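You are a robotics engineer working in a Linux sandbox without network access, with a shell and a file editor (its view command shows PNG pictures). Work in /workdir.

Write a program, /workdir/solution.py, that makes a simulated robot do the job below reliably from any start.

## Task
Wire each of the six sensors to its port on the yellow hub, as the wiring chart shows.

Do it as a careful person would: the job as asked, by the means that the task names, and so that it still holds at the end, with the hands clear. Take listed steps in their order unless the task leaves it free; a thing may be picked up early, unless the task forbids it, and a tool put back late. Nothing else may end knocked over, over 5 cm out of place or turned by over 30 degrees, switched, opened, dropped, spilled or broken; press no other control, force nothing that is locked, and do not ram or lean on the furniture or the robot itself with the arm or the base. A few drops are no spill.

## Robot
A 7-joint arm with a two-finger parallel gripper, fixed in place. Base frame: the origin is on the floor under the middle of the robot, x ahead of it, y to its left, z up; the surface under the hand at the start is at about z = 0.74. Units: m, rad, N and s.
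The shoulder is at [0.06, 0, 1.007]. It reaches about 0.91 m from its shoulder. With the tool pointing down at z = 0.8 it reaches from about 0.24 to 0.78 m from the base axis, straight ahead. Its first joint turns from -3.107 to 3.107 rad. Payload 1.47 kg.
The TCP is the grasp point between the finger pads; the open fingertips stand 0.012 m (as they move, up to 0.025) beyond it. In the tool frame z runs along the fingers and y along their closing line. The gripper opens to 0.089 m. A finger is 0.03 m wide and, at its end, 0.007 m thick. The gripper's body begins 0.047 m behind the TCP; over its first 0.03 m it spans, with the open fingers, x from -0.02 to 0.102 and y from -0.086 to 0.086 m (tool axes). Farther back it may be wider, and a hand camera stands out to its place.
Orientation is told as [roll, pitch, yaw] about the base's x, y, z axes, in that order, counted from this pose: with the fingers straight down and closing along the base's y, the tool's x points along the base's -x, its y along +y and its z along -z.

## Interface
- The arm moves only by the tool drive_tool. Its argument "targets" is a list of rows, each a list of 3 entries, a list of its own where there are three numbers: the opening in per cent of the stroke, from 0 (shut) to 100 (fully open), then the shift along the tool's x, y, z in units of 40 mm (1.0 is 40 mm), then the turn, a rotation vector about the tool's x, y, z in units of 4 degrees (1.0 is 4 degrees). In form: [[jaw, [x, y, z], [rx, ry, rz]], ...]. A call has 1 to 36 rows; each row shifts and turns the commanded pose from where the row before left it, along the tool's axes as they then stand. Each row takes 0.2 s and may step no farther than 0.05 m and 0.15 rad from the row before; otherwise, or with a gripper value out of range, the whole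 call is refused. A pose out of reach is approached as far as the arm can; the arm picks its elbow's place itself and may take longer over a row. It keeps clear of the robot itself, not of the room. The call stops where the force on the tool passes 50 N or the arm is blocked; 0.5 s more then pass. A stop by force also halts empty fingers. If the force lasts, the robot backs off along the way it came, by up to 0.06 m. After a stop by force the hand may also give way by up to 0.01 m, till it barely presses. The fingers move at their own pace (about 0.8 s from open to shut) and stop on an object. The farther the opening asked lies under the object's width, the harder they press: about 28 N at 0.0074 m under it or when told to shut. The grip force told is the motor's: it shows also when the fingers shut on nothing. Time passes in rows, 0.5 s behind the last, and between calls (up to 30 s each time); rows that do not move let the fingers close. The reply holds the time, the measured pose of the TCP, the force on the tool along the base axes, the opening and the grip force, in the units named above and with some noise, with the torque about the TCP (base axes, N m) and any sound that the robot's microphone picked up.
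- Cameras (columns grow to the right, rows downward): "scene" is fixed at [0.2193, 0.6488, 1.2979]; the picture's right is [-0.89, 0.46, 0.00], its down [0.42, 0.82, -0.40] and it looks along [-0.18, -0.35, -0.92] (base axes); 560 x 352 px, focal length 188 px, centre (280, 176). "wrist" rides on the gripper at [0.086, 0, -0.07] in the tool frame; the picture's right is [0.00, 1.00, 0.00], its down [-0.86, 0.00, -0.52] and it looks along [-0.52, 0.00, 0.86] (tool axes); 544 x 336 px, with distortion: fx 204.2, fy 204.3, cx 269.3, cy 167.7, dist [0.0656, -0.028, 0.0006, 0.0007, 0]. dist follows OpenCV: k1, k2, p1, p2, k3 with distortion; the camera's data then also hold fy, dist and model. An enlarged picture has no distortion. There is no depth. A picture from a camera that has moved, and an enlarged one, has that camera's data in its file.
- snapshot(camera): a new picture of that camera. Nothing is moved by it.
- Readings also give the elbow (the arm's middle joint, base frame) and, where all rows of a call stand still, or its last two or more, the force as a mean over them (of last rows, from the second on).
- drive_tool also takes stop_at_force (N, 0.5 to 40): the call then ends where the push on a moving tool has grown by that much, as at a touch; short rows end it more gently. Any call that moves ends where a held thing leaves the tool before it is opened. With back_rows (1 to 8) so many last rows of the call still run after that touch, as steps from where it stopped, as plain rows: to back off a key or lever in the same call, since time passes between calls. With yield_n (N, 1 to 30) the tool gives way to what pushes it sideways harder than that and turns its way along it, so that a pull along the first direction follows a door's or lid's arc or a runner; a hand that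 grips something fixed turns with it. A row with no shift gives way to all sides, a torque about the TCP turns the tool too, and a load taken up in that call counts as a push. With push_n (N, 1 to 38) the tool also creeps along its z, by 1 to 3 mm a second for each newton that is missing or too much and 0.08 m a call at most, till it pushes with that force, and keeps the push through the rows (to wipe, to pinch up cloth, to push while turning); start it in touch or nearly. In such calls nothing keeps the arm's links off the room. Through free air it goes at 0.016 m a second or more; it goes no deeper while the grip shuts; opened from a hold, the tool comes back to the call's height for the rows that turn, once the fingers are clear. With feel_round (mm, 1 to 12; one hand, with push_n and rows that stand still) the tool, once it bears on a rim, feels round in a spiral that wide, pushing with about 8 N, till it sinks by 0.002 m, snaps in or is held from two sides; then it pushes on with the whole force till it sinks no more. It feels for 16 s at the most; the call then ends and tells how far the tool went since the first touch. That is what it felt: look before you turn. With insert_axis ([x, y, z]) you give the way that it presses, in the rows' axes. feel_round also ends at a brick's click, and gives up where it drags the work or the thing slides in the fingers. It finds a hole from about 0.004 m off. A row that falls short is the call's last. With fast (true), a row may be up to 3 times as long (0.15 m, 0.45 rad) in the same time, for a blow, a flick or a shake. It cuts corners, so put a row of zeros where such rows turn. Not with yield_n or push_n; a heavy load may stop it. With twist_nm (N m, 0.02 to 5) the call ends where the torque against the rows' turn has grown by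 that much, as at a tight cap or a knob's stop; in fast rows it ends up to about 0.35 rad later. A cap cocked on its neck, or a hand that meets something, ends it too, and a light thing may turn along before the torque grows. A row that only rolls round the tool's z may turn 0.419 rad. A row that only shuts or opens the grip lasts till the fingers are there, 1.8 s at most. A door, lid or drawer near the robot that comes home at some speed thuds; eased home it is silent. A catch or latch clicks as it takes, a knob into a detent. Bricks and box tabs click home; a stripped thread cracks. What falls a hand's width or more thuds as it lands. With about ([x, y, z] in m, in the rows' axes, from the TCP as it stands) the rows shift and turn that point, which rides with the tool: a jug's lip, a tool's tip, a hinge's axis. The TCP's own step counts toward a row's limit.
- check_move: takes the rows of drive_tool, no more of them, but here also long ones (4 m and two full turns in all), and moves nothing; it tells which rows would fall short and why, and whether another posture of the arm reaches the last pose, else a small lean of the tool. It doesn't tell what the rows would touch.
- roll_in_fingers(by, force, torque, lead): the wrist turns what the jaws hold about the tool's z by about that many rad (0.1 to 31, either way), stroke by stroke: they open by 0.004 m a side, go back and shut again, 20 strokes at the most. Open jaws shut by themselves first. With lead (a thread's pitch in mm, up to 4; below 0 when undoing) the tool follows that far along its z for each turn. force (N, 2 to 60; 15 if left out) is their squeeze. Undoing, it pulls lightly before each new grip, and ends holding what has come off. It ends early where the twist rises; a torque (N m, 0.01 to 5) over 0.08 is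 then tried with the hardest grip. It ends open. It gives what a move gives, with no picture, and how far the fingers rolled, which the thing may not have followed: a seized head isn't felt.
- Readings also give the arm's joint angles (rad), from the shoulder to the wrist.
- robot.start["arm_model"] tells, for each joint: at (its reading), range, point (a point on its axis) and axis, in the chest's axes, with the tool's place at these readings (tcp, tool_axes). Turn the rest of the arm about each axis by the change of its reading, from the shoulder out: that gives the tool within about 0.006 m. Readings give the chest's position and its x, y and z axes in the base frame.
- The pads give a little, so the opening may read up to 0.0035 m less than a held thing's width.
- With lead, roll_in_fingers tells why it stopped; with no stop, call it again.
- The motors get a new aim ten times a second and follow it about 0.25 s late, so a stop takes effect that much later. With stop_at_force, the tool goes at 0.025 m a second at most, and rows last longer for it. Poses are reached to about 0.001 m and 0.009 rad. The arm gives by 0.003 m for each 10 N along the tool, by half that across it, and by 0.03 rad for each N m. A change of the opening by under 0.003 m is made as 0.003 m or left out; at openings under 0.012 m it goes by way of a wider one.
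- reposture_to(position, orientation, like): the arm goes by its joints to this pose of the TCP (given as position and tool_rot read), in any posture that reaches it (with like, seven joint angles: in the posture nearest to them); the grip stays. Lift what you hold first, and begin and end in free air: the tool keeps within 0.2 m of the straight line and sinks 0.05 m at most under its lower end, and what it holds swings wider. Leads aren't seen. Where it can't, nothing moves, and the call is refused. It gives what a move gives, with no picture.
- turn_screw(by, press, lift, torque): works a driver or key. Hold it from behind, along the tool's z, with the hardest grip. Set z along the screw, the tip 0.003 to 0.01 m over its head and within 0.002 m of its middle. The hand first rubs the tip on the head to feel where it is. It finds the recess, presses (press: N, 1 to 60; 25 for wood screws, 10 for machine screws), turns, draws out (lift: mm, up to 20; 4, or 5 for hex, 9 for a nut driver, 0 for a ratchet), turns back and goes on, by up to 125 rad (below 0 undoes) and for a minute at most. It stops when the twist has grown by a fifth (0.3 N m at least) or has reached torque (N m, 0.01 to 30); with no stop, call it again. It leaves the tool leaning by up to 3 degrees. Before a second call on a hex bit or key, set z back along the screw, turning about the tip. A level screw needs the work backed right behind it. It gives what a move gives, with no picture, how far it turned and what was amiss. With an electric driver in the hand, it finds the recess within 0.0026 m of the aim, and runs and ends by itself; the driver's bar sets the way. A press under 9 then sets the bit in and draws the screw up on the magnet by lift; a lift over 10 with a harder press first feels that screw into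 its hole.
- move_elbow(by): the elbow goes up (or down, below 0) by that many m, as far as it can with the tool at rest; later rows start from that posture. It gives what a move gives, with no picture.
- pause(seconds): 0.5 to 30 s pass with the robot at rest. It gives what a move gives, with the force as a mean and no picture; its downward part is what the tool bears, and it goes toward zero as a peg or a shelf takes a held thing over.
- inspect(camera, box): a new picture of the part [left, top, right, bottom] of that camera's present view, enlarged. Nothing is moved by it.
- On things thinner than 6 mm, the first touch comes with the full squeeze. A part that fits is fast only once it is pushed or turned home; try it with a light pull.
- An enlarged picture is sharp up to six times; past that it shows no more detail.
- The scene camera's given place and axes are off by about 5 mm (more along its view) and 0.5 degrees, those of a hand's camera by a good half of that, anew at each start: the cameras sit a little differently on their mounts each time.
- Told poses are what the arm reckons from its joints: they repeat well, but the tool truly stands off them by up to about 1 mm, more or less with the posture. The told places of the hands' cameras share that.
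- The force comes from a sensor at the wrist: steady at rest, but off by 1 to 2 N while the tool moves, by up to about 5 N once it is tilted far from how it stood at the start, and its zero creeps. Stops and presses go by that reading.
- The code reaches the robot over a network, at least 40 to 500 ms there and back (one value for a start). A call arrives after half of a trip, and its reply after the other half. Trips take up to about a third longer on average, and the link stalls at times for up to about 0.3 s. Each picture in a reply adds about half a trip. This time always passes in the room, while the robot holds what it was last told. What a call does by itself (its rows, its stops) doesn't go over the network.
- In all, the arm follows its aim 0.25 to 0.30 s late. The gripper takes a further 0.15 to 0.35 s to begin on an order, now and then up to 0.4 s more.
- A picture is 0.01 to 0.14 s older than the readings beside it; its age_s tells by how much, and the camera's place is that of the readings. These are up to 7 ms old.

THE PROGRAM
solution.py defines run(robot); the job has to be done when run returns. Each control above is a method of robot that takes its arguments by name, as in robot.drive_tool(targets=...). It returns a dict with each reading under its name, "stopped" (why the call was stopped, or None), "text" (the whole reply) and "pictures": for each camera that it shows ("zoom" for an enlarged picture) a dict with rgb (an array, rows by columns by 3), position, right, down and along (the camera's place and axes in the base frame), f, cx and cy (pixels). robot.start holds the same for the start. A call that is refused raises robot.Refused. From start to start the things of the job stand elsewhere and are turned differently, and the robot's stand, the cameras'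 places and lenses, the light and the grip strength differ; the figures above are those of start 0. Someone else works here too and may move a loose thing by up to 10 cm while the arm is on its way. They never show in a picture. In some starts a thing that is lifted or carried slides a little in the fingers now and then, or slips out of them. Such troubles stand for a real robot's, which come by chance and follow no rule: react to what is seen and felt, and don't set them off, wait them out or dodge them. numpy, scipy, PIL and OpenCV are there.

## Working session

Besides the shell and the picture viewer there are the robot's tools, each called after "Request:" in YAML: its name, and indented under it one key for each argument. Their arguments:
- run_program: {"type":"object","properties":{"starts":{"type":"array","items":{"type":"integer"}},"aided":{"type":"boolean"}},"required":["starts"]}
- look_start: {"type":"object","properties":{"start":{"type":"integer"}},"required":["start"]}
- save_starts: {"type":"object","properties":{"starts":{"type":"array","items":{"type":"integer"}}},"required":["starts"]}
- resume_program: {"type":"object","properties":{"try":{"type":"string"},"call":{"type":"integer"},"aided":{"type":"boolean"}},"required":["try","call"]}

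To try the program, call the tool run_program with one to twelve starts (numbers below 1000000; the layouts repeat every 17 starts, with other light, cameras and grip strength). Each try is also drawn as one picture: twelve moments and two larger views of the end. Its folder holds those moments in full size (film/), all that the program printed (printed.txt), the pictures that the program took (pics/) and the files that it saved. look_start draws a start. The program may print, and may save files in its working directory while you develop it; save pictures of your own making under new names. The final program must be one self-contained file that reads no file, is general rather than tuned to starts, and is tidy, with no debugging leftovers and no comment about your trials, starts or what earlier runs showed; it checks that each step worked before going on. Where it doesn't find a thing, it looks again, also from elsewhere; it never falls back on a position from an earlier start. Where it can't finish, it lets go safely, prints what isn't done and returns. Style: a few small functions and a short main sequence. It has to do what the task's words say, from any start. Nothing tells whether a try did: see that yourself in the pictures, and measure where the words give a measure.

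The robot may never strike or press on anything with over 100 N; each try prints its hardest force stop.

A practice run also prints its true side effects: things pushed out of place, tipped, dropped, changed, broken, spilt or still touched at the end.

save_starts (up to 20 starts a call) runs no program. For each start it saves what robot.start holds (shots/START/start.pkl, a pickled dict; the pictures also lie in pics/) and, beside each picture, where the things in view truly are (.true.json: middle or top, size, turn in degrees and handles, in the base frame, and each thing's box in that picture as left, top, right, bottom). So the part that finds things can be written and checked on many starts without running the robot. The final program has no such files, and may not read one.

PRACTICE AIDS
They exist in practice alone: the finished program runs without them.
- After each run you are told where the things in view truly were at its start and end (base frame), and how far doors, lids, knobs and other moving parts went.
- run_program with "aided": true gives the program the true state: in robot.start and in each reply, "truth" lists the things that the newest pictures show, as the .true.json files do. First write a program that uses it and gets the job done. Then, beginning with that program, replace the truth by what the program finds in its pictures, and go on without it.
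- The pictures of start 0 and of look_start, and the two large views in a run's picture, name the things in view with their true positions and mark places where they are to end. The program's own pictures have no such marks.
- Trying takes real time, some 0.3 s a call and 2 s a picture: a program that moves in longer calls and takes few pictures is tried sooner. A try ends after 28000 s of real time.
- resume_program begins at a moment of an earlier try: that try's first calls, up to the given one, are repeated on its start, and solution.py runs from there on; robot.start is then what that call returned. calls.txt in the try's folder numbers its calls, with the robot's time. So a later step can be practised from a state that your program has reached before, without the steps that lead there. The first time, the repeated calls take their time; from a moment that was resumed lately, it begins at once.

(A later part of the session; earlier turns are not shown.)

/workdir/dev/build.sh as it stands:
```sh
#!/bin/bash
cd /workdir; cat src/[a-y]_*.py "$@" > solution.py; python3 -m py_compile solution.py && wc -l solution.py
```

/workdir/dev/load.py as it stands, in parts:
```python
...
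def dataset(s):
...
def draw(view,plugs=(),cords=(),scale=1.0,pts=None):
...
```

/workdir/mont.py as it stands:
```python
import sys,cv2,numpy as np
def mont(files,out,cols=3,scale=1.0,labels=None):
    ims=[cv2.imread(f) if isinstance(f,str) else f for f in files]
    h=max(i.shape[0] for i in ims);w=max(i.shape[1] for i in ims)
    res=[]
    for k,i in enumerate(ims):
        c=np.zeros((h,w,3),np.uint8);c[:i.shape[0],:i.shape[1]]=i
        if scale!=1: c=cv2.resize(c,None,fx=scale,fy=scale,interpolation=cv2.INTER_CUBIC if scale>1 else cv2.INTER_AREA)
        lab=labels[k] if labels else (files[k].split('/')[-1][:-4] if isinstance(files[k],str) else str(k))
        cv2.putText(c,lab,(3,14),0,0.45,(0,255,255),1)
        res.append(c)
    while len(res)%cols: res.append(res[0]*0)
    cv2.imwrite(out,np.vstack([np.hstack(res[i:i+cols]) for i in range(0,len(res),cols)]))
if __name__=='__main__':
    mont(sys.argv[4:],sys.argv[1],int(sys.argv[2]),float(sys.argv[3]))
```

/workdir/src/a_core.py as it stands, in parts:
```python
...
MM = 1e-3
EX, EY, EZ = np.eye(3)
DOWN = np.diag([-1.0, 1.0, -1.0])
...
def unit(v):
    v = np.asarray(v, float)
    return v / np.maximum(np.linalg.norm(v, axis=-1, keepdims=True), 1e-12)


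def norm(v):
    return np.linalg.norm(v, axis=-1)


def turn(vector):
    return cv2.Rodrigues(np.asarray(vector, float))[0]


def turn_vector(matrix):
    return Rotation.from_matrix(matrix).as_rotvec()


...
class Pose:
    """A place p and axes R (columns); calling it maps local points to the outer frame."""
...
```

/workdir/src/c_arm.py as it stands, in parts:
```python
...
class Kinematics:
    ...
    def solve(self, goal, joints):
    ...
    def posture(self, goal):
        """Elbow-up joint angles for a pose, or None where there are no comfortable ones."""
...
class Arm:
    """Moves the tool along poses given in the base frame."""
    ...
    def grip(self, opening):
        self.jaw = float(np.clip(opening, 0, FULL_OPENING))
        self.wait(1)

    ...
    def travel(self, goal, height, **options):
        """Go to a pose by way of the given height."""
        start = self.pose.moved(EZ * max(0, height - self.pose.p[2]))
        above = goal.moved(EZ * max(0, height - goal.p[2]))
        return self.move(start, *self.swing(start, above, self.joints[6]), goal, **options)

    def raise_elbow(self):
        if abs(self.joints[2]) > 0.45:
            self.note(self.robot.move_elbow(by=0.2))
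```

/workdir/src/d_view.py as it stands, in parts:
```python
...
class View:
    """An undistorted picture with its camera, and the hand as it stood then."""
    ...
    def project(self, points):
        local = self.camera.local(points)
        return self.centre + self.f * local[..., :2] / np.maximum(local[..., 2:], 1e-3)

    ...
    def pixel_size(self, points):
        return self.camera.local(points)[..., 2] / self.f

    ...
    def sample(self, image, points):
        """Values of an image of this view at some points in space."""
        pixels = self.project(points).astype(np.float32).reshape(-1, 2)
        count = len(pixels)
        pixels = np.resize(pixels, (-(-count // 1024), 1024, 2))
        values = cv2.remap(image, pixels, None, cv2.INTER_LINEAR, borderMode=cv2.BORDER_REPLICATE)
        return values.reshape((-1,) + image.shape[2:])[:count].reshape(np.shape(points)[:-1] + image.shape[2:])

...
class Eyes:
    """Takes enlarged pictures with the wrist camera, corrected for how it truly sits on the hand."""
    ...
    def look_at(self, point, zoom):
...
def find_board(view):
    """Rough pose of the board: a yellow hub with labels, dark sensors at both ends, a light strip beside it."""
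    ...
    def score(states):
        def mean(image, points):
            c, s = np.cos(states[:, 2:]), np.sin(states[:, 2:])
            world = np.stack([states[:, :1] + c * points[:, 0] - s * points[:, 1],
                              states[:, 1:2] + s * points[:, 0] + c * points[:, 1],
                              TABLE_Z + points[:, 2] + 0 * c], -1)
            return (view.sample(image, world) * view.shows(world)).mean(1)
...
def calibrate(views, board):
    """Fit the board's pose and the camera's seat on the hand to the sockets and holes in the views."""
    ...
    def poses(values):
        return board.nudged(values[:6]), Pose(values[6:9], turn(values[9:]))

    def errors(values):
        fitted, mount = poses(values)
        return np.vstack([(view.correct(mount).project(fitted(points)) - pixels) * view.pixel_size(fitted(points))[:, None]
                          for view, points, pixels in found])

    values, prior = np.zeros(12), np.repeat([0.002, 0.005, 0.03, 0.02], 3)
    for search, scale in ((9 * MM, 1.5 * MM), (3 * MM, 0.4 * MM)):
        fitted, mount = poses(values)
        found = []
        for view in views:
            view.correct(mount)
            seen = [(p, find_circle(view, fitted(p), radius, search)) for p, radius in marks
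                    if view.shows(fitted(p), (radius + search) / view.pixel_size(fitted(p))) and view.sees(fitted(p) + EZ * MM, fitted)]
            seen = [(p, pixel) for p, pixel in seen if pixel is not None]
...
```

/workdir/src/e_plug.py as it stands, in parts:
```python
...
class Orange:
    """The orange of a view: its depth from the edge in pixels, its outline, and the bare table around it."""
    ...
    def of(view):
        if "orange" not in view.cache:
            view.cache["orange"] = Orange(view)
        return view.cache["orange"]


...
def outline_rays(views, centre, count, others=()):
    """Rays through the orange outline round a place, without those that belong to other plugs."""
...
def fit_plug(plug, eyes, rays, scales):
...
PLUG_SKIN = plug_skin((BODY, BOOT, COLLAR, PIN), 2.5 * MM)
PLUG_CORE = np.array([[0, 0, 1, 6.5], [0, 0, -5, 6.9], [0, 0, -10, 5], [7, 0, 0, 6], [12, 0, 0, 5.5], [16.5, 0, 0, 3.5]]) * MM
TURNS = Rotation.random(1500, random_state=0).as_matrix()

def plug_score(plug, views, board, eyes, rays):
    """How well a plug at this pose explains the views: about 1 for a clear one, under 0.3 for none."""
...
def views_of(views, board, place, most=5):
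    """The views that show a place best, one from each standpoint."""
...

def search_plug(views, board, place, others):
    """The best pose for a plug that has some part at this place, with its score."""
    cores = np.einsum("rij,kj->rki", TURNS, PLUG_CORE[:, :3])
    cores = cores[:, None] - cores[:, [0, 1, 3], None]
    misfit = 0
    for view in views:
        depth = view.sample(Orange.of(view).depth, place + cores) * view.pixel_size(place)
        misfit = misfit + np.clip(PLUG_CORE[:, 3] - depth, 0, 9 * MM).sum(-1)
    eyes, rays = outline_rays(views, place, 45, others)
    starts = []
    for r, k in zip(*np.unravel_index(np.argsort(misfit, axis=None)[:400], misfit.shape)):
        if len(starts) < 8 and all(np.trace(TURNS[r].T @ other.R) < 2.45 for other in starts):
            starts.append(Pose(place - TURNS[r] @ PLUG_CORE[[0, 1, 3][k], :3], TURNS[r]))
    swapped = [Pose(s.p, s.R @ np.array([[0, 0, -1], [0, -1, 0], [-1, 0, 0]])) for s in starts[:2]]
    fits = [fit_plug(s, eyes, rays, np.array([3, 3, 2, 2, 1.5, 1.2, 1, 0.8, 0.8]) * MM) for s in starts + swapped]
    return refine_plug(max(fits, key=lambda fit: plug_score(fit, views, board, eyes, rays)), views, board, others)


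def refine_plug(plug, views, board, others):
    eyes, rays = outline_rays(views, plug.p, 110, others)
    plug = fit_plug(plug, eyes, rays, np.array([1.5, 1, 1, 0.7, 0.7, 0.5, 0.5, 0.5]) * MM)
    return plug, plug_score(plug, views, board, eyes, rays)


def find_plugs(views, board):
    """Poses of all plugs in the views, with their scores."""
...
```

View /workdir/v/a.png

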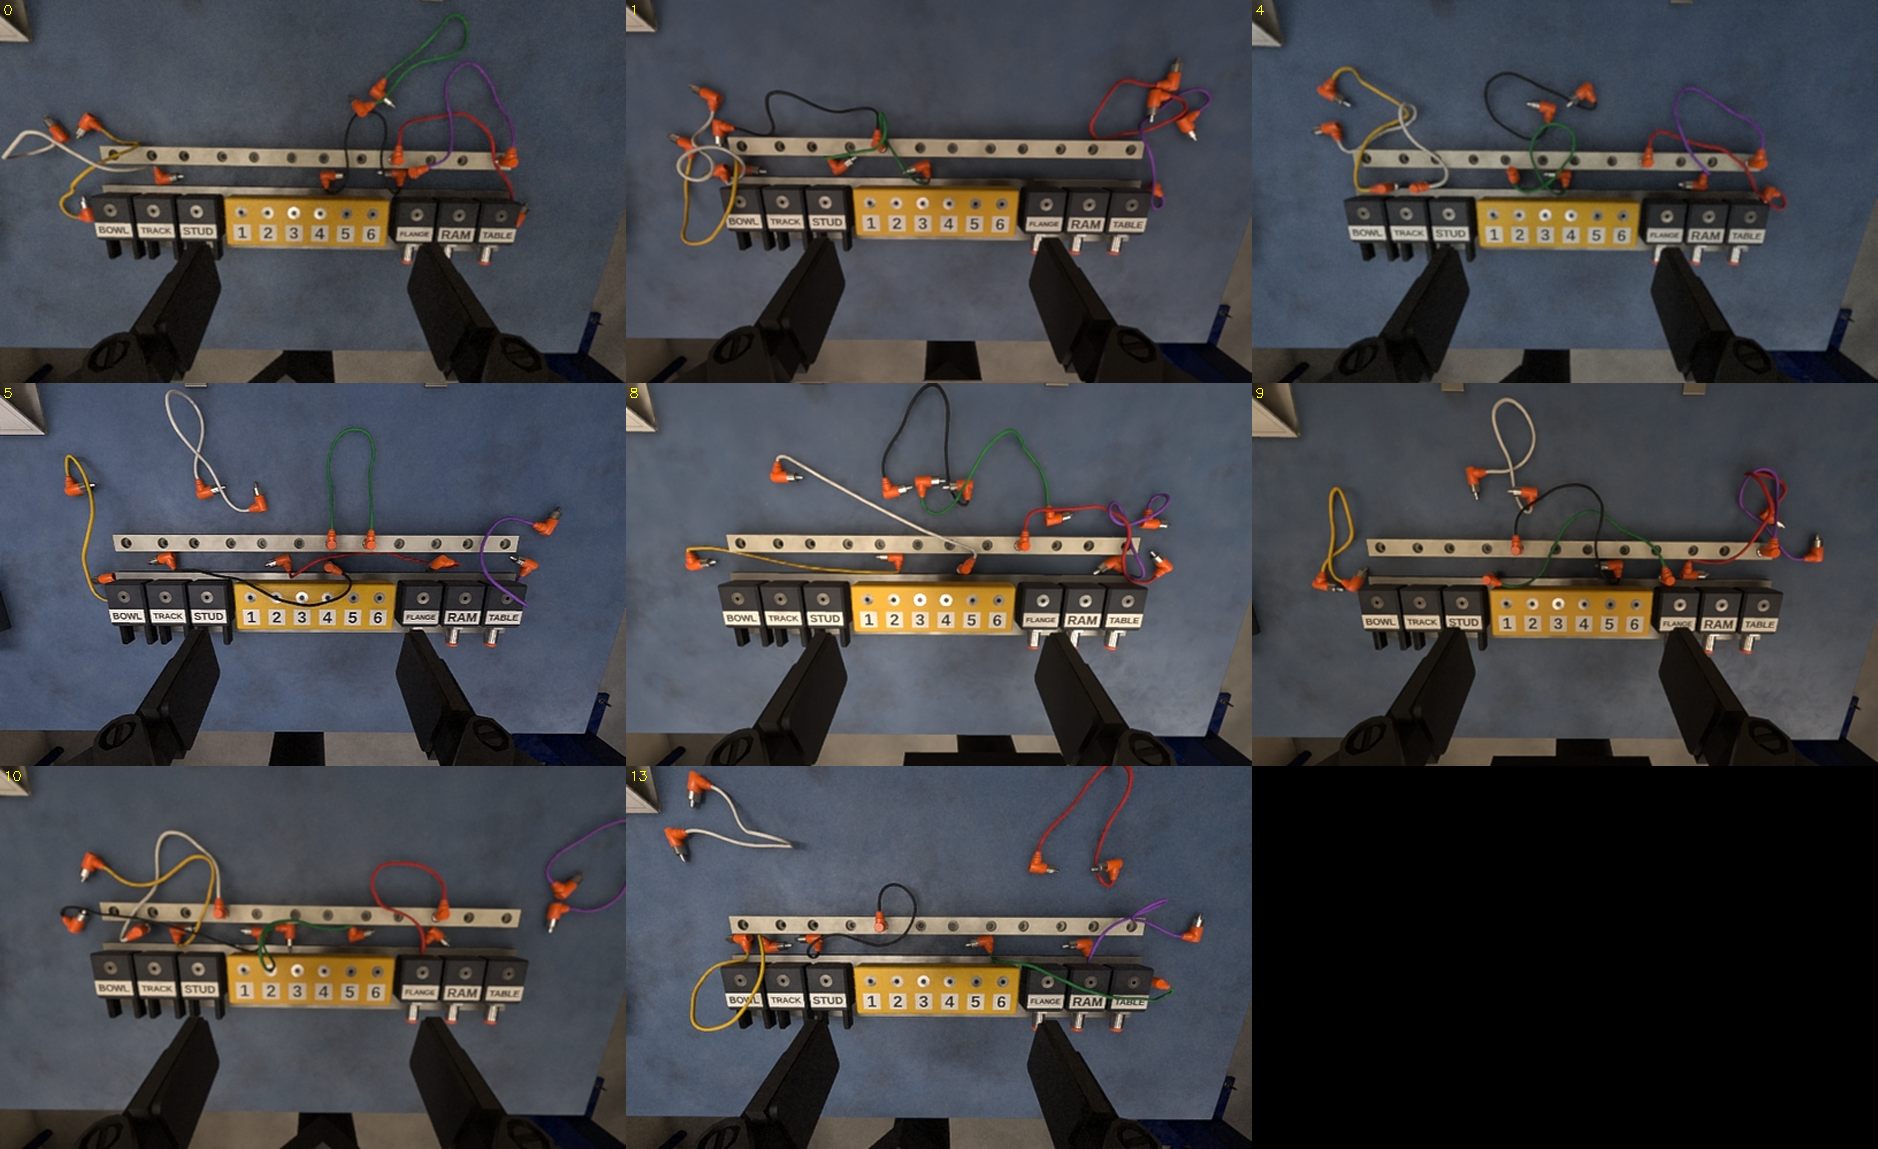

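```bash
cd /workdir; cat > dev/t2.py <<'E'
exec(open('/workdir/dev/load.py').read())
def crop(view,plug,plugs,size=110,half=0.04):
    c=view.project(plug.p);r=half/view.pixel_size(plug.p);s=size/r
    v=View.__new__(View);v.__dict__=dict(view.__dict__);v.cache={}
    M=np.array([[s,0,size-s*c[0]],[0,s,size-s*c[1]]]);v.rgb=cv2.warpAffine(view.rgb,M,(2*size,2*size),flags=cv2.INTER_CUBIC)
    v.f=view.f*s;v.centre=view.centre*s+M[:,2]
    return draw(v,plugs)
if __name__=='__main__':
  ims=[];labs=[]
  for s in map(int,sys.argv[1:]):
    V,B,T=dataset(s);t=time.time();F=find_plugs(V,B);print(s,len(F),time.time()-t)
    for p,sc in F:
        if sc<0.85:
            vs=views_of(V,B,p.p,4)
            row=[crop(v,p,[p]) for v in vs]+[np.zeros((220,220,3),np.uint8)]*(4-len(vs))
            ims+=row;labs+=['%d %.2f'%(s,sc),'','','']
  mont(ims,'v/a.png',8,1,labs)
E
python3 dev/t2.py 0 1 4 5
```

```text
0 12 3.4810006618499756
1 12 3.1834027767181396
4 12 4.061799764633179
5 12 4.629204988479614
```

View /workdir/v/a.png

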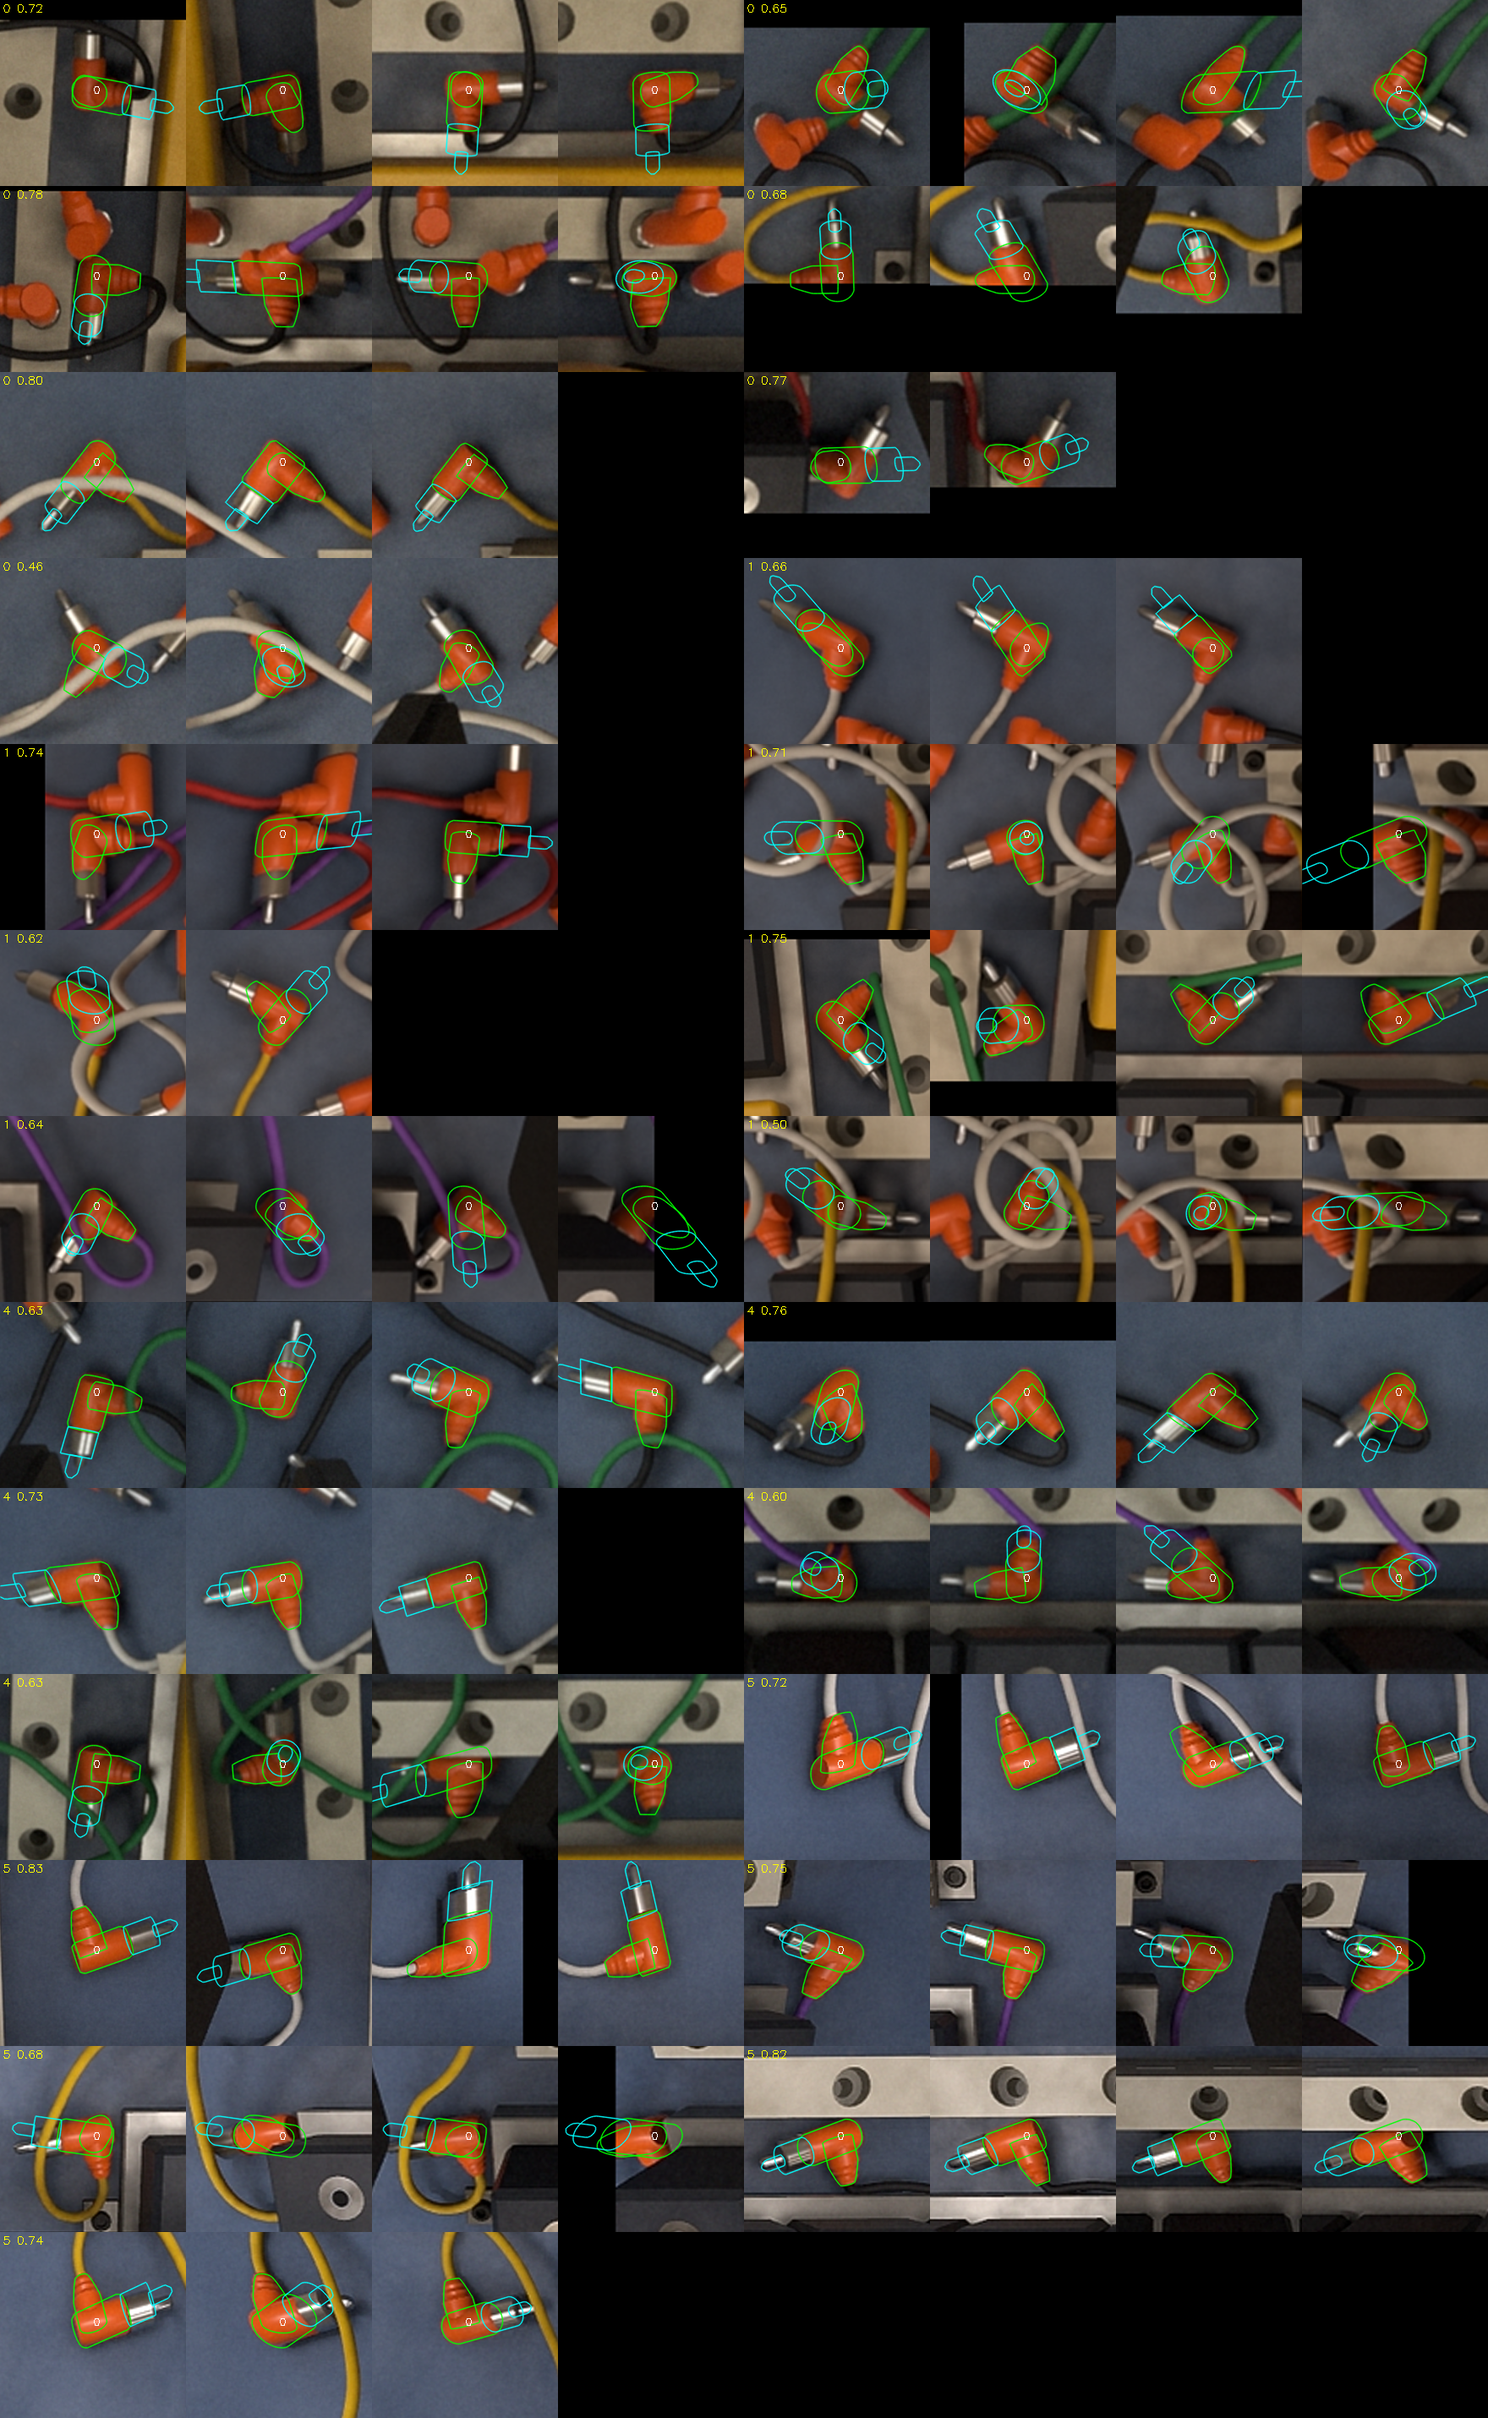

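```bash
cd /workdir; python3 - <<'E'
import re
s=open('src/e_plug.py').read()
a=s.index('def search_plug');b=s.index('def refine_plug')
s=s[:a]+'''def fit_many(places, turns, eyes, rays, scales):
    """Fit a plug made of balls to the rays, from many poses at once; gives the poses and how well each does."""
    side = unit(np.cross(rays, EX + 0.1 * EY))
    flat = np.stack([side, np.cross(rays, side)], 1).astype(np.float32)
    origin = np.einsum("nij,nj->ni", flat, eyes - places[0]).astype(np.float32)
    shifts, every = places - places[0], np.arange(len(places))[:, None]
    for scale in scales:
        arms = np.einsum("hij,kj->hki", turns, PLUG_CORE[:, :3])
        away = origin - ((arms + shifts[:, None]).astype(np.float32) @ flat.reshape(-1, 3).T).reshape(arms.shape[:2] + origin.shape)
        gaps = np.hypot(away[..., 0], away[..., 1]) - PLUG_CORE[:, 3:].astype(np.float32)
        k = gaps.argmin(1)
        gaps, away = gaps[every, k, np.arange(len(rays))], unit(away[every, k, np.arange(len(rays))])
        normal = away[..., :1] * flat[:, 0] + away[..., 1:] * flat[:, 1]
        slopes = np.concatenate([normal, np.cross(arms[every, k], normal)], -1)
        weight = 1 / (1 + (gaps / scale) ** 2) ** 1.5
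        weighted = (slopes * weight[..., None]).transpose(0, 2, 1)
        steps = 1.3 * np.linalg.solve(weighted @ slopes + np.diag([0.5] * 3 + [1e-4] * 3), weighted @ gaps[..., None])[..., 0]
        shifts, turns = shifts + steps[:, :3], Rotation.from_rotvec(steps[:, 3:]).as_matrix() @ turns
    return shifts + places[0], turns, weight.mean(1)


def search_plug(views, board, place, others):
    """The best pose for a plug that has some part at this place, with its score."""
    eyes, rays = outline_rays(views, place, 130 // len(views), others)
    if len(rays) < 20:
        return None, 0.0
    places, turns, merit = fit_many(place - TURNS @ np.array([3, 0, -3]) * MM, TURNS, eyes, rays,
                                    np.array([5, 4, 3, 3, 2, 2, 1.5, 1.5, 1.2]) * MM)
    cores = places[:, None] + np.einsum("hij,kj->hki", turns, PLUG_CORE[:, :3])
    for view in views:
        depth = view.sample(Orange.of(view).depth, cores) * view.pixel_size(place)
        merit -= np.clip(PLUG_CORE[:, 3] - depth, 0, 8 * MM).mean(-1) / (20 * MM * len(views))
    starts = []
    for k in np.argsort(-merit):
        if len(starts) < 6 and all(norm(cores[k] - cores[other]).max() > 5 * MM for other in starts):
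            starts.append(k)
    fits = [fit_plug(Pose(places[k], turns[k]), eyes, rays, np.array([2, 1.5, 1.2, 1, 0.8, 0.8]) * MM) for k in starts]
    return refine_plug(max(fits, key=lambda fit: plug_score(fit, views, board, eyes, rays)), views, board, others)


'''+s[b:]
s=s.replace("PLUG_CORE = np.array([[0, 0, 1, 6.5], [0, 0, -5, 6.9], [0, 0, -10, 5], [7, 0, 0, 6], [12, 0, 0, 5.5], [16.5, 0, 0, 3.5]]) * MM","PLUG_CORE = np.array([[0, 0, 1.5, 7], [0, 0, -4, 7], [0, 0, -9.5, 7], [7, 0, 0, 6], [12, 0, 0, 5.5], [17, 0, 0, 3.8]]) * MM")
s=s.replace("Rotation.random(1500","Rotation.random(120")
open('src/e_plug.py','w').write(s)
E
python3 dev/t2.py 0 1 4 5 8 9 10 13
```

```text
0 12 3.00650954246521
1 12 2.7678616046905518
4 12 2.858586072921753
5 12 3.1209988594055176
8 12 3.0892348289489746
9 12 3.36639142036438
10 12 2.836212158203125
13 11 2.7491931915283203
```

View /workdir/v/a.png

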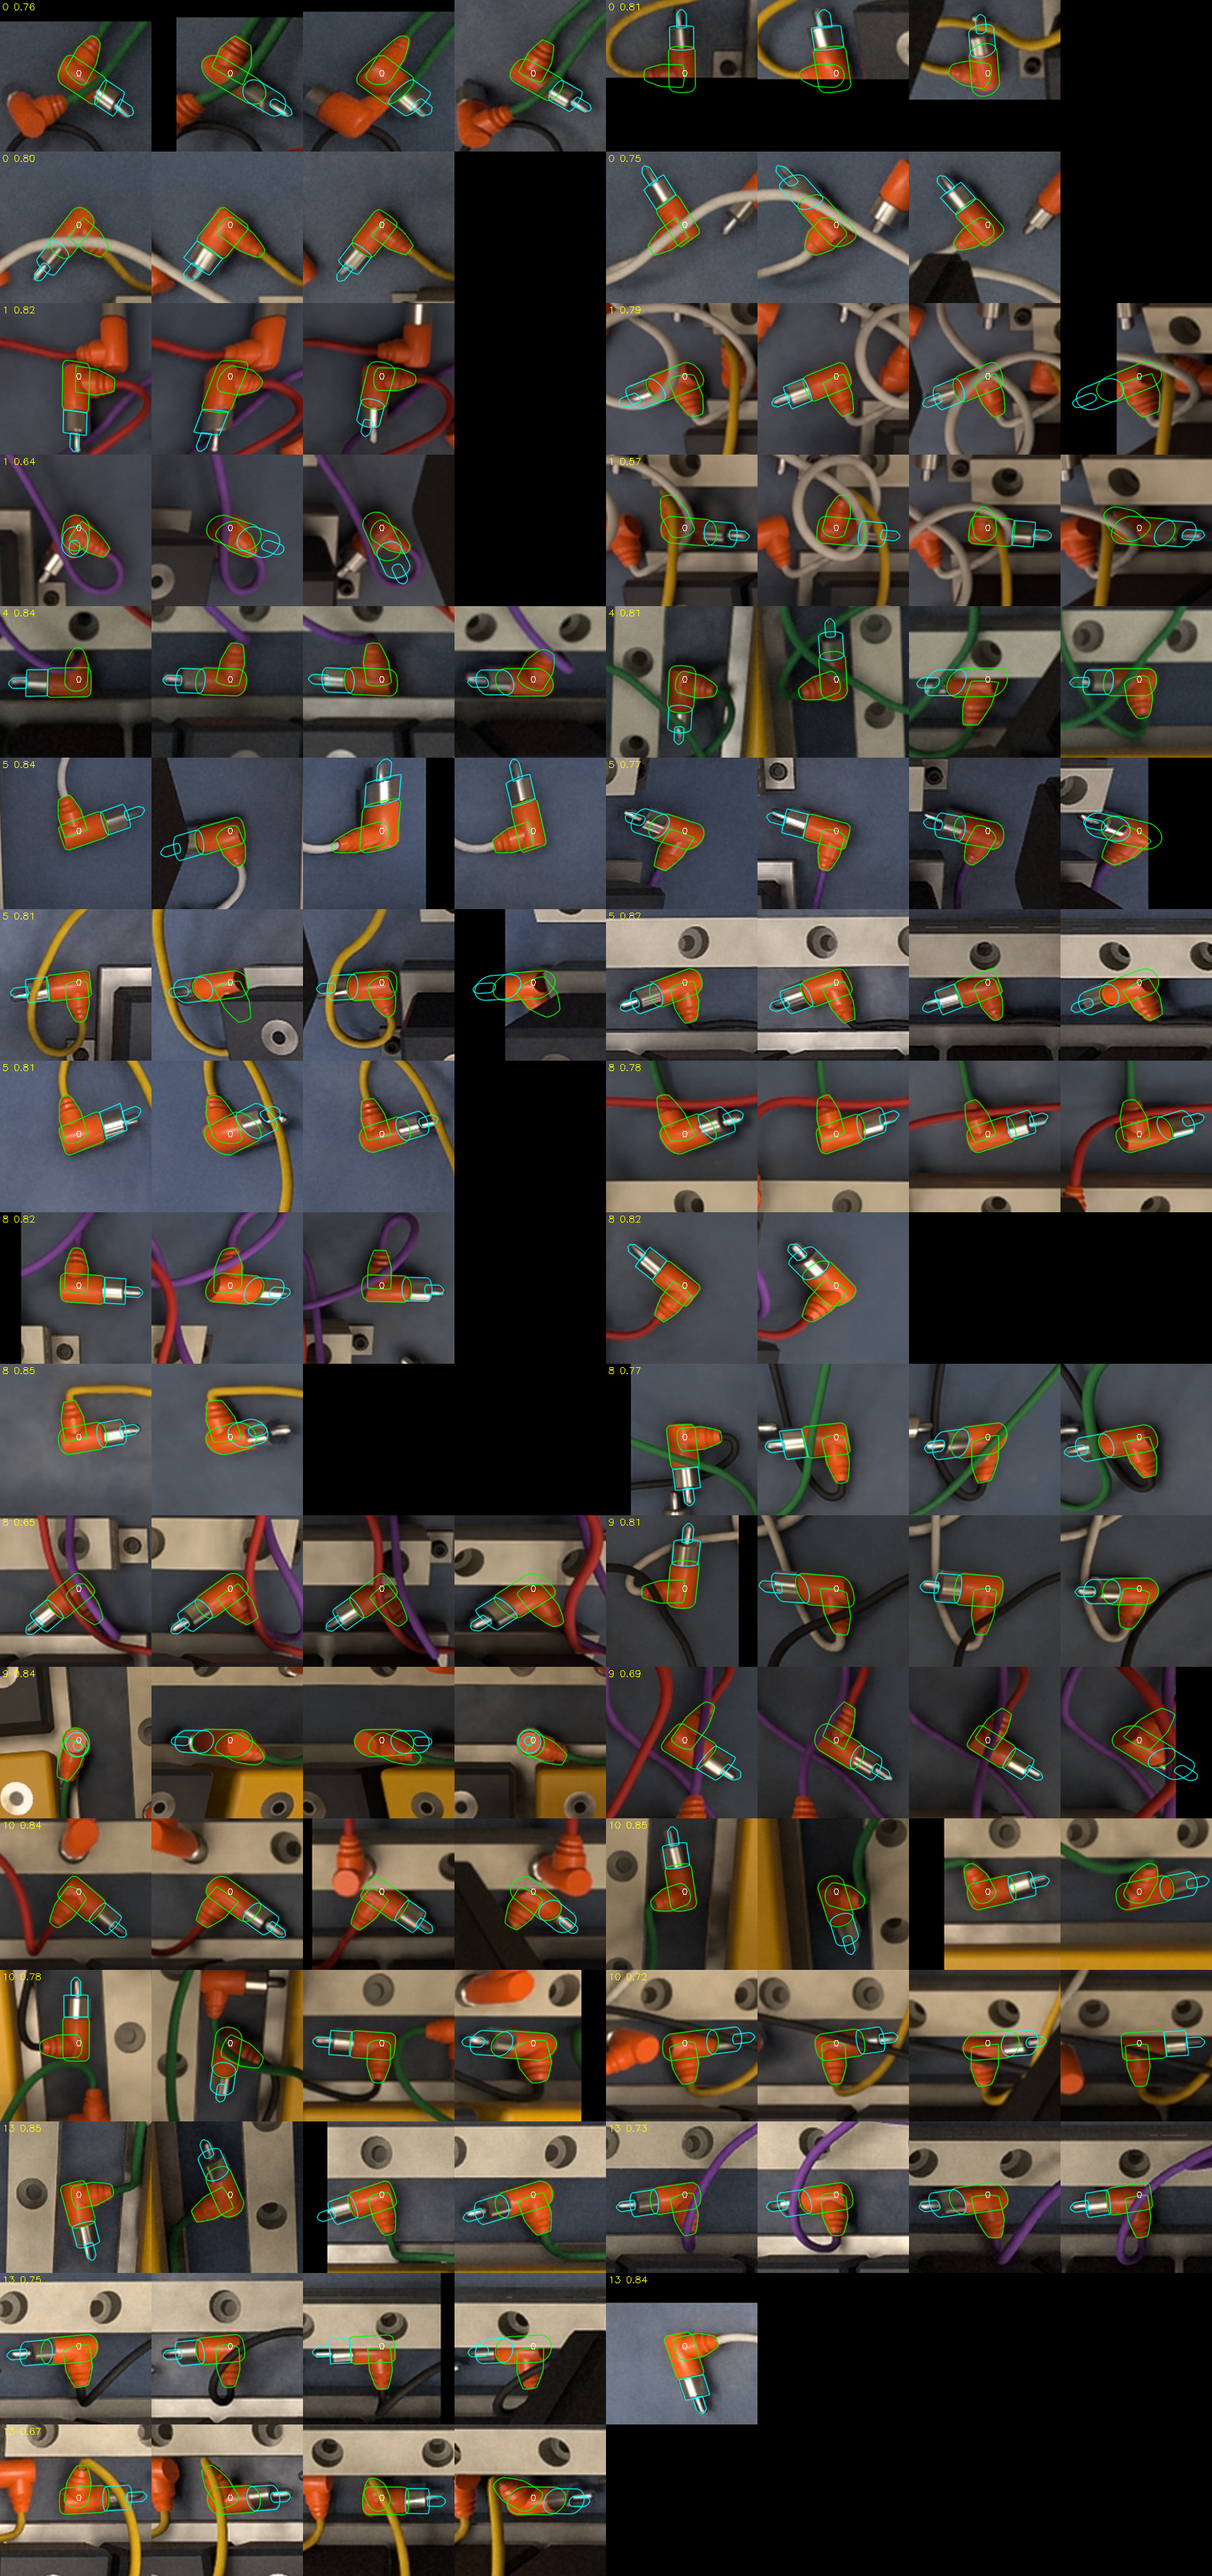

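```bash
cd /workdir; cat > dev/util.py <<'E'


import pickle, time, os
np.set_printoptions(precision=4,suppress=True,linewidth=170)
P=lambda q:(q.p,q.R)
def pack(v): return (dict(rgb=v.rgb,f=v.f,cx=v.centre[0],cy=v.centre[1],position=v.told.p,right=v.told.R[:,0],down=v.told.R[:,1],along=v.told.R[:,2]),P(v.hand) if v.hand is not None else None,v.opening)
def viewpoint(arm,eyes,board,eye,spin=0.0,pitch=0.3,roll=0.0):
    base=np.arctan2(board.R[1,0],board.R[0,0])+np.pi+spin
    for pull in np.arange(0,0.2,0.025):
        e=eye-pull*unit(eye*[1,1,0])
        for h,pt in itertools.product((0,0.5,-0.5),(pitch,pitch-0.15,pitch+0.15,0)):
            R=turn(EZ*(base+h))@DOWN@turn(EY*pt)@turn(EX*roll)
            pose=Pose(e-R@eyes.seat.p,R)
            if arm.model.posture(pose) is not None: return pose
E
cat > dev/e5.py <<'E'
def run(robot):
    t0=time.time()
    print(os.getcwd(), os.path.exists('/workdir/dev/load.py'))
    arm=Arm(robot);eyes=Eyes(robot,arm);arm.grip(1)
    board,s=find_board(View(robot.start['pictures']['scene']))
    arm.travel(viewpoint(arm,eyes,board,board([0.1,0,0.38])),0.98)
    v0=eyes.look_at(board([0.05,0,0]),1.05);board,s2=find_board(v0)
    views=[];cal=[]
    for x,y,z,spin,pitch,roll in ((.05,.1,.27,1.5,0,0),(.0,.12,.3,0,0.45,-0.3),(.04,.33,.3,0,.3,0),(.18,.24,.29,0,.1,0.2),(.18,0,.29,0,-.1,0),(.18,-.24,.29,0,.1,-0.2),(.04,-.33,.3,0,.3,0),(.0,-.12,.3,0,0.45,0.3),(.05,-.1,.27,-1.5,0,0)):
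        arm.travel(viewpoint(arm,eyes,board,board([x,y,z]),spin,pitch,roll),0.93);arm.raise_elbow()
        if spin: cal+=[eyes.look_at(board([0.03,y-np.sign(y)*d,0.03]),2.2) for d in(0.0,0.13)]
        else: views+=[eyes.look_at(board([0.07 if x<.1 else .13,np.clip(y+d,-.3,.3),0]),1.8) for d in(-.13,.13)]
    B,M,e=calibrate(views+cal,board)
    F=find_plugs(views+cal,B)
    print(B.p,turn_vector(B.R),M.p*1e3,turn_vector(M.R),'%.2f'%(e*1e3),len(F),'%.0f %.0f'%(arm.reply['t'],time.time()-t0))
    truth=robot.inspect(camera='scene',box=[0,0,560,352]).get('truth')
    pickle.dump(dict(views=[pack(v) for v in views+cal+[v0]],board=P(B),mount=P(M),truth=truth,plugs=[P(p) for p,_ in F]),open('log.pkl','wb'))
E
sed -i 's/values, prior = np.zeros(12), np.repeat(\[0.002, 0.005, 0.03, 0.02\], 3)/values, prior = np.zeros(12), np.array([0.002, 0.002, 0.1] + [0.02, 0.02, 0.002] + [0.05] * 3 + [0.02] * 3)/' src/d_view.py
dev/build.sh dev/util.py dev/e5.py
```

```text
767 solution.py
```

Request:
run_program:
  starts: [4,5,13]
  aided: true

```text
start 4: the program ran to its end; ended at 40 s after 32 calls; force stops 0; side effects: none; picture: runs/007_start4/film.png
truly, at the start (base frame, m): yellow sensor lead middle [0.399, 0.7, 0.76]; orange sensor plug middle [0.341, 0.626, 0.764], turned 53.0 degrees; orange sensor plug middle [0.391, 0.759, 0.746], turned 15.0 degrees; white sensor lead middle [0.409, 0.653, 0.759]; orange sensor plug middle [0.383, 0.588, 0.761], turned -127.0 degrees; orange sensor plug middle [0.333, 0.74, 0.748], turned 59.0 degrees; black sensor lead middle [0.572, 0.56, 0.75]; orange sensor plug middle [0.576, 0.546, 0.747], turned -146.0 degrees; orange sensor plug middle [0.629, 0.515, 0.749], turned -28.0 degrees; green sensor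 lead middle [0.534, 0.485, 0.768]; orange sensor plug middle [0.526, 0.461, 0.75], turned 45.0 degrees; orange sensor plug middle [0.48, 0.5, 0.76], turned 150.0 degrees; red sensor lead middle [0.717, 0.296, 0.76]; orange sensor plug middle [0.64, 0.395, 0.765], turned -46.0 degrees; orange sensor plug middle [0.738, 0.202, 0.746], turned -58.0 degrees; purple sensor lead middle [0.731, 0.363, 0.762]
truly, at the end (base frame, m): yellow sensor lead middle [0.399, 0.7, 0.76]; orange sensor plug middle [0.341, 0.626, 0.764], turned 53.0 degrees; orange sensor plug middle [0.391, 0.759, 0.746], turned 15.0 degrees; white sensor lead middle [0.409, 0.653, 0.759]; orange sensor plug middle [0.383, 0.588, 0.761], turned -127.0 degrees; orange sensor plug middle [0.333, 0.74, 0.748], turned 59.0 degrees; black sensor lead middle [0.572, 0.56, 0.75]; orange sensor plug middle [0.576, 0.546, 0.747], turned -146.0 degrees; orange sensor plug middle [0.629, 0.515, 0.749], turned -28.0 degrees; green sensor lead middle [0.534, 0.485, 0.768]; orange sensor plug middle [0.526, 0.461, 0.75], turned 45.0 degrees; orange sensor plug middle [0.48, 0.5, 0.76], turned 150.0 degrees; red sensor lead middle [0.717, 0.296, 0.76]; orange sensor plug middle [0.64, 0.395, 0.765], turned -46.0 degrees; purple sensor lead middle [0.731, 0.363, 0.762]
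/workdir/runs/007_start4 True
[0.4944 0.4251 0.74  ] [ 0.0017 -0.0021  0.7856] [ 2.7685 -0.3036 -0.4847] [-0.0025  0.0051 -0.0001] 0.26 12 35 30

start 5: the program ran to its end; ended at 48 s after 34 calls; force stops 0; side effects: none; picture: runs/007_start5/film.png
truly, at the start (base frame, m): yellow sensor lead middle [0.692, 0.275, 0.765]; orange sensor plug middle [0.759, 0.289, 0.746], turned 14.0 degrees; orange sensor plug middle [0.611, 0.284, 0.747], turned -168.0 degrees; white sensor lead middle [0.798, 0.102, 0.764]; orange sensor plug middle [0.755, 0.101, 0.747], turned 16.0 degrees; orange sensor plug middle [0.74, 0.037, 0.746], turned 104.0 degrees; black sensor lead middle [0.615, 0.02, 0.778]; orange sensor plug middle [0.639, -0.077, 0.762], turned 155.0 degrees; orange sensor plug middle [0.644, 0.183, 0.752], turned -125.0 degrees; green sensor lead middle [0.767, -0.101, 0.754]; orange sensor plug middle [0.681, -0.073, 0.765], turned -90.0 degrees; orange sensor plug middle [0.681, -0.127, 0.765], turned -90.0 degrees; red sensor lead middle [0.649, -0.138, 0.755]; orange sensor plug middle [0.642, -0.236, 0.757], turned 179.0 degrees; orange sensor plug middle [0.64, 0.006, 0.749], turned 18.0 degrees; purple sensor lead middle [0.645, -0.329, 0.772]
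truly, at the end (base frame, m): yellow sensor lead middle [0.692, 0.275, 0.765]; orange sensor plug middle [0.759, 0.289, 0.746], turned 14.0 degrees; orange sensor plug middle [0.611, 0.284, 0.747], turned -168.0 degrees; white sensor lead middle [0.798, 0.102, 0.764]; orange sensor plug middle [0.755, 0.101, 0.747], turned 16.0 degrees; orange sensor plug middle [0.74, 0.037, 0.746], turned 104.0 degrees; black sensor lead middle [0.615, 0.02, 0.778]; orange sensor plug middle [0.639, -0.077, 0.762], turned 155.0 degrees; orange sensor plug middle [0.644, 0.183, 0.752], turned -125.0 degrees; green sensor lead middle [0.767, -0.101, 0.754]; orange sensor plug middle [0.681, -0.073, 0.765], turned -90.0 degrees; orange sensor plug middle [0.681, -0.127, 0.765], turned -90.0 degrees; red sensor lead middle [0.649, -0.138, 0.755]; orange sensor plug middle [0.642, -0.236, 0.757], turned 179.0 degrees; orange sensor plug middle [0.64, 0.006, 0.749], turned 18.0 degrees; purple sensor lead middle [0.645, -0.329, 0.772]
/workdir/runs/007_start5 True
[ 0.5995 -0.0512  0.7401] [-0.0001 -0.     -0.0008] [ 3.4509 -0.8748 -4.4924] [-0.001  -0.0043 -0.0037] 0.18 12 42 35

start 13: the program ran to its end; ended at 49 s after 31 calls; force stops 0; side effects: none; picture: runs/007_start13/film.png
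truly, at the start (base frame, m): yellow sensor lead middle [0.551, -0.224, 0.794]; orange sensor plug middle [0.557, -0.288, 0.75], turned 142.0 degrees; orange sensor plug middle [0.598, -0.247, 0.75], turned 22.0 degrees; white sensor lead middle [0.672, -0.385, 0.756]; orange sensor plug middle [0.731, -0.305, 0.747], turned 58.0 degrees; orange sensor plug middle [0.748, -0.376, 0.747], turned -157.0 degrees; black sensor lead middle [0.473, -0.409, 0.766]; orange sensor plug middle [0.465, -0.427, 0.765], turned -135.0 degrees; orange sensor plug middle [0.524, -0.321, 0.748], turned -41.0 degrees; green sensor lead middle [0.199, -0.574, 0.783]; orange sensor plug middle [0.34, -0.5, 0.749], turned -30.0 degrees; orange sensor plug middle [0.124, -0.647, 0.764], turned 114.0 degrees; red sensor lead middle [0.358, -0.719, 0.754]; orange sensor plug middle [0.36, -0.644, 0.747], turned 128.0 degrees; orange sensor plug middle [0.294, -0.696, 0.749], turned -167.0 degrees; purple sensor lead middle [0.217, -0.668, 0.777]
truly, at the end (base frame, m): yellow sensor lead middle [0.551, -0.224, 0.794]; orange sensor plug middle [0.557, -0.288, 0.75], turned 142.0 degrees; orange sensor plug middle [0.598, -0.247, 0.75], turned 22.0 degrees; white sensor lead middle [0.672, -0.385, 0.756]; orange sensor plug middle [0.731, -0.305, 0.747], turned 58.0 degrees; orange sensor plug middle [0.748, -0.376, 0.747], turned -157.0 degrees; black sensor lead middle [0.473, -0.409, 0.766]; orange sensor plug middle [0.465, -0.427, 0.765], turned -135.0 degrees; orange sensor plug middle [0.524, -0.321, 0.748], turned -41.0 degrees; green sensor lead middle [0.199, -0.574, 0.783]; orange sensor plug middle [0.34, -0.5, 0.749], turned -30.0 degrees; orange sensor plug middle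 [0.124, -0.647, 0.764], turned 114.0 degrees; red sensor lead middle [0.358, -0.719, 0.754]; orange sensor plug middle [0.36, -0.644, 0.747], turned 128.0 degrees; orange sensor plug middle [0.294, -0.696, 0.749], turned -167.0 degrees; purple sensor lead middle [0.217, -0.668, 0.777]
/workdir/runs/007_start13 True
[ 0.353  -0.4252  0.7402] [-0.002  -0.0027 -0.787 ] [ 3.877  -1.5942  3.4846] [ 0.005  -0.0023 -0.0005] 0.27 10 43 34
```

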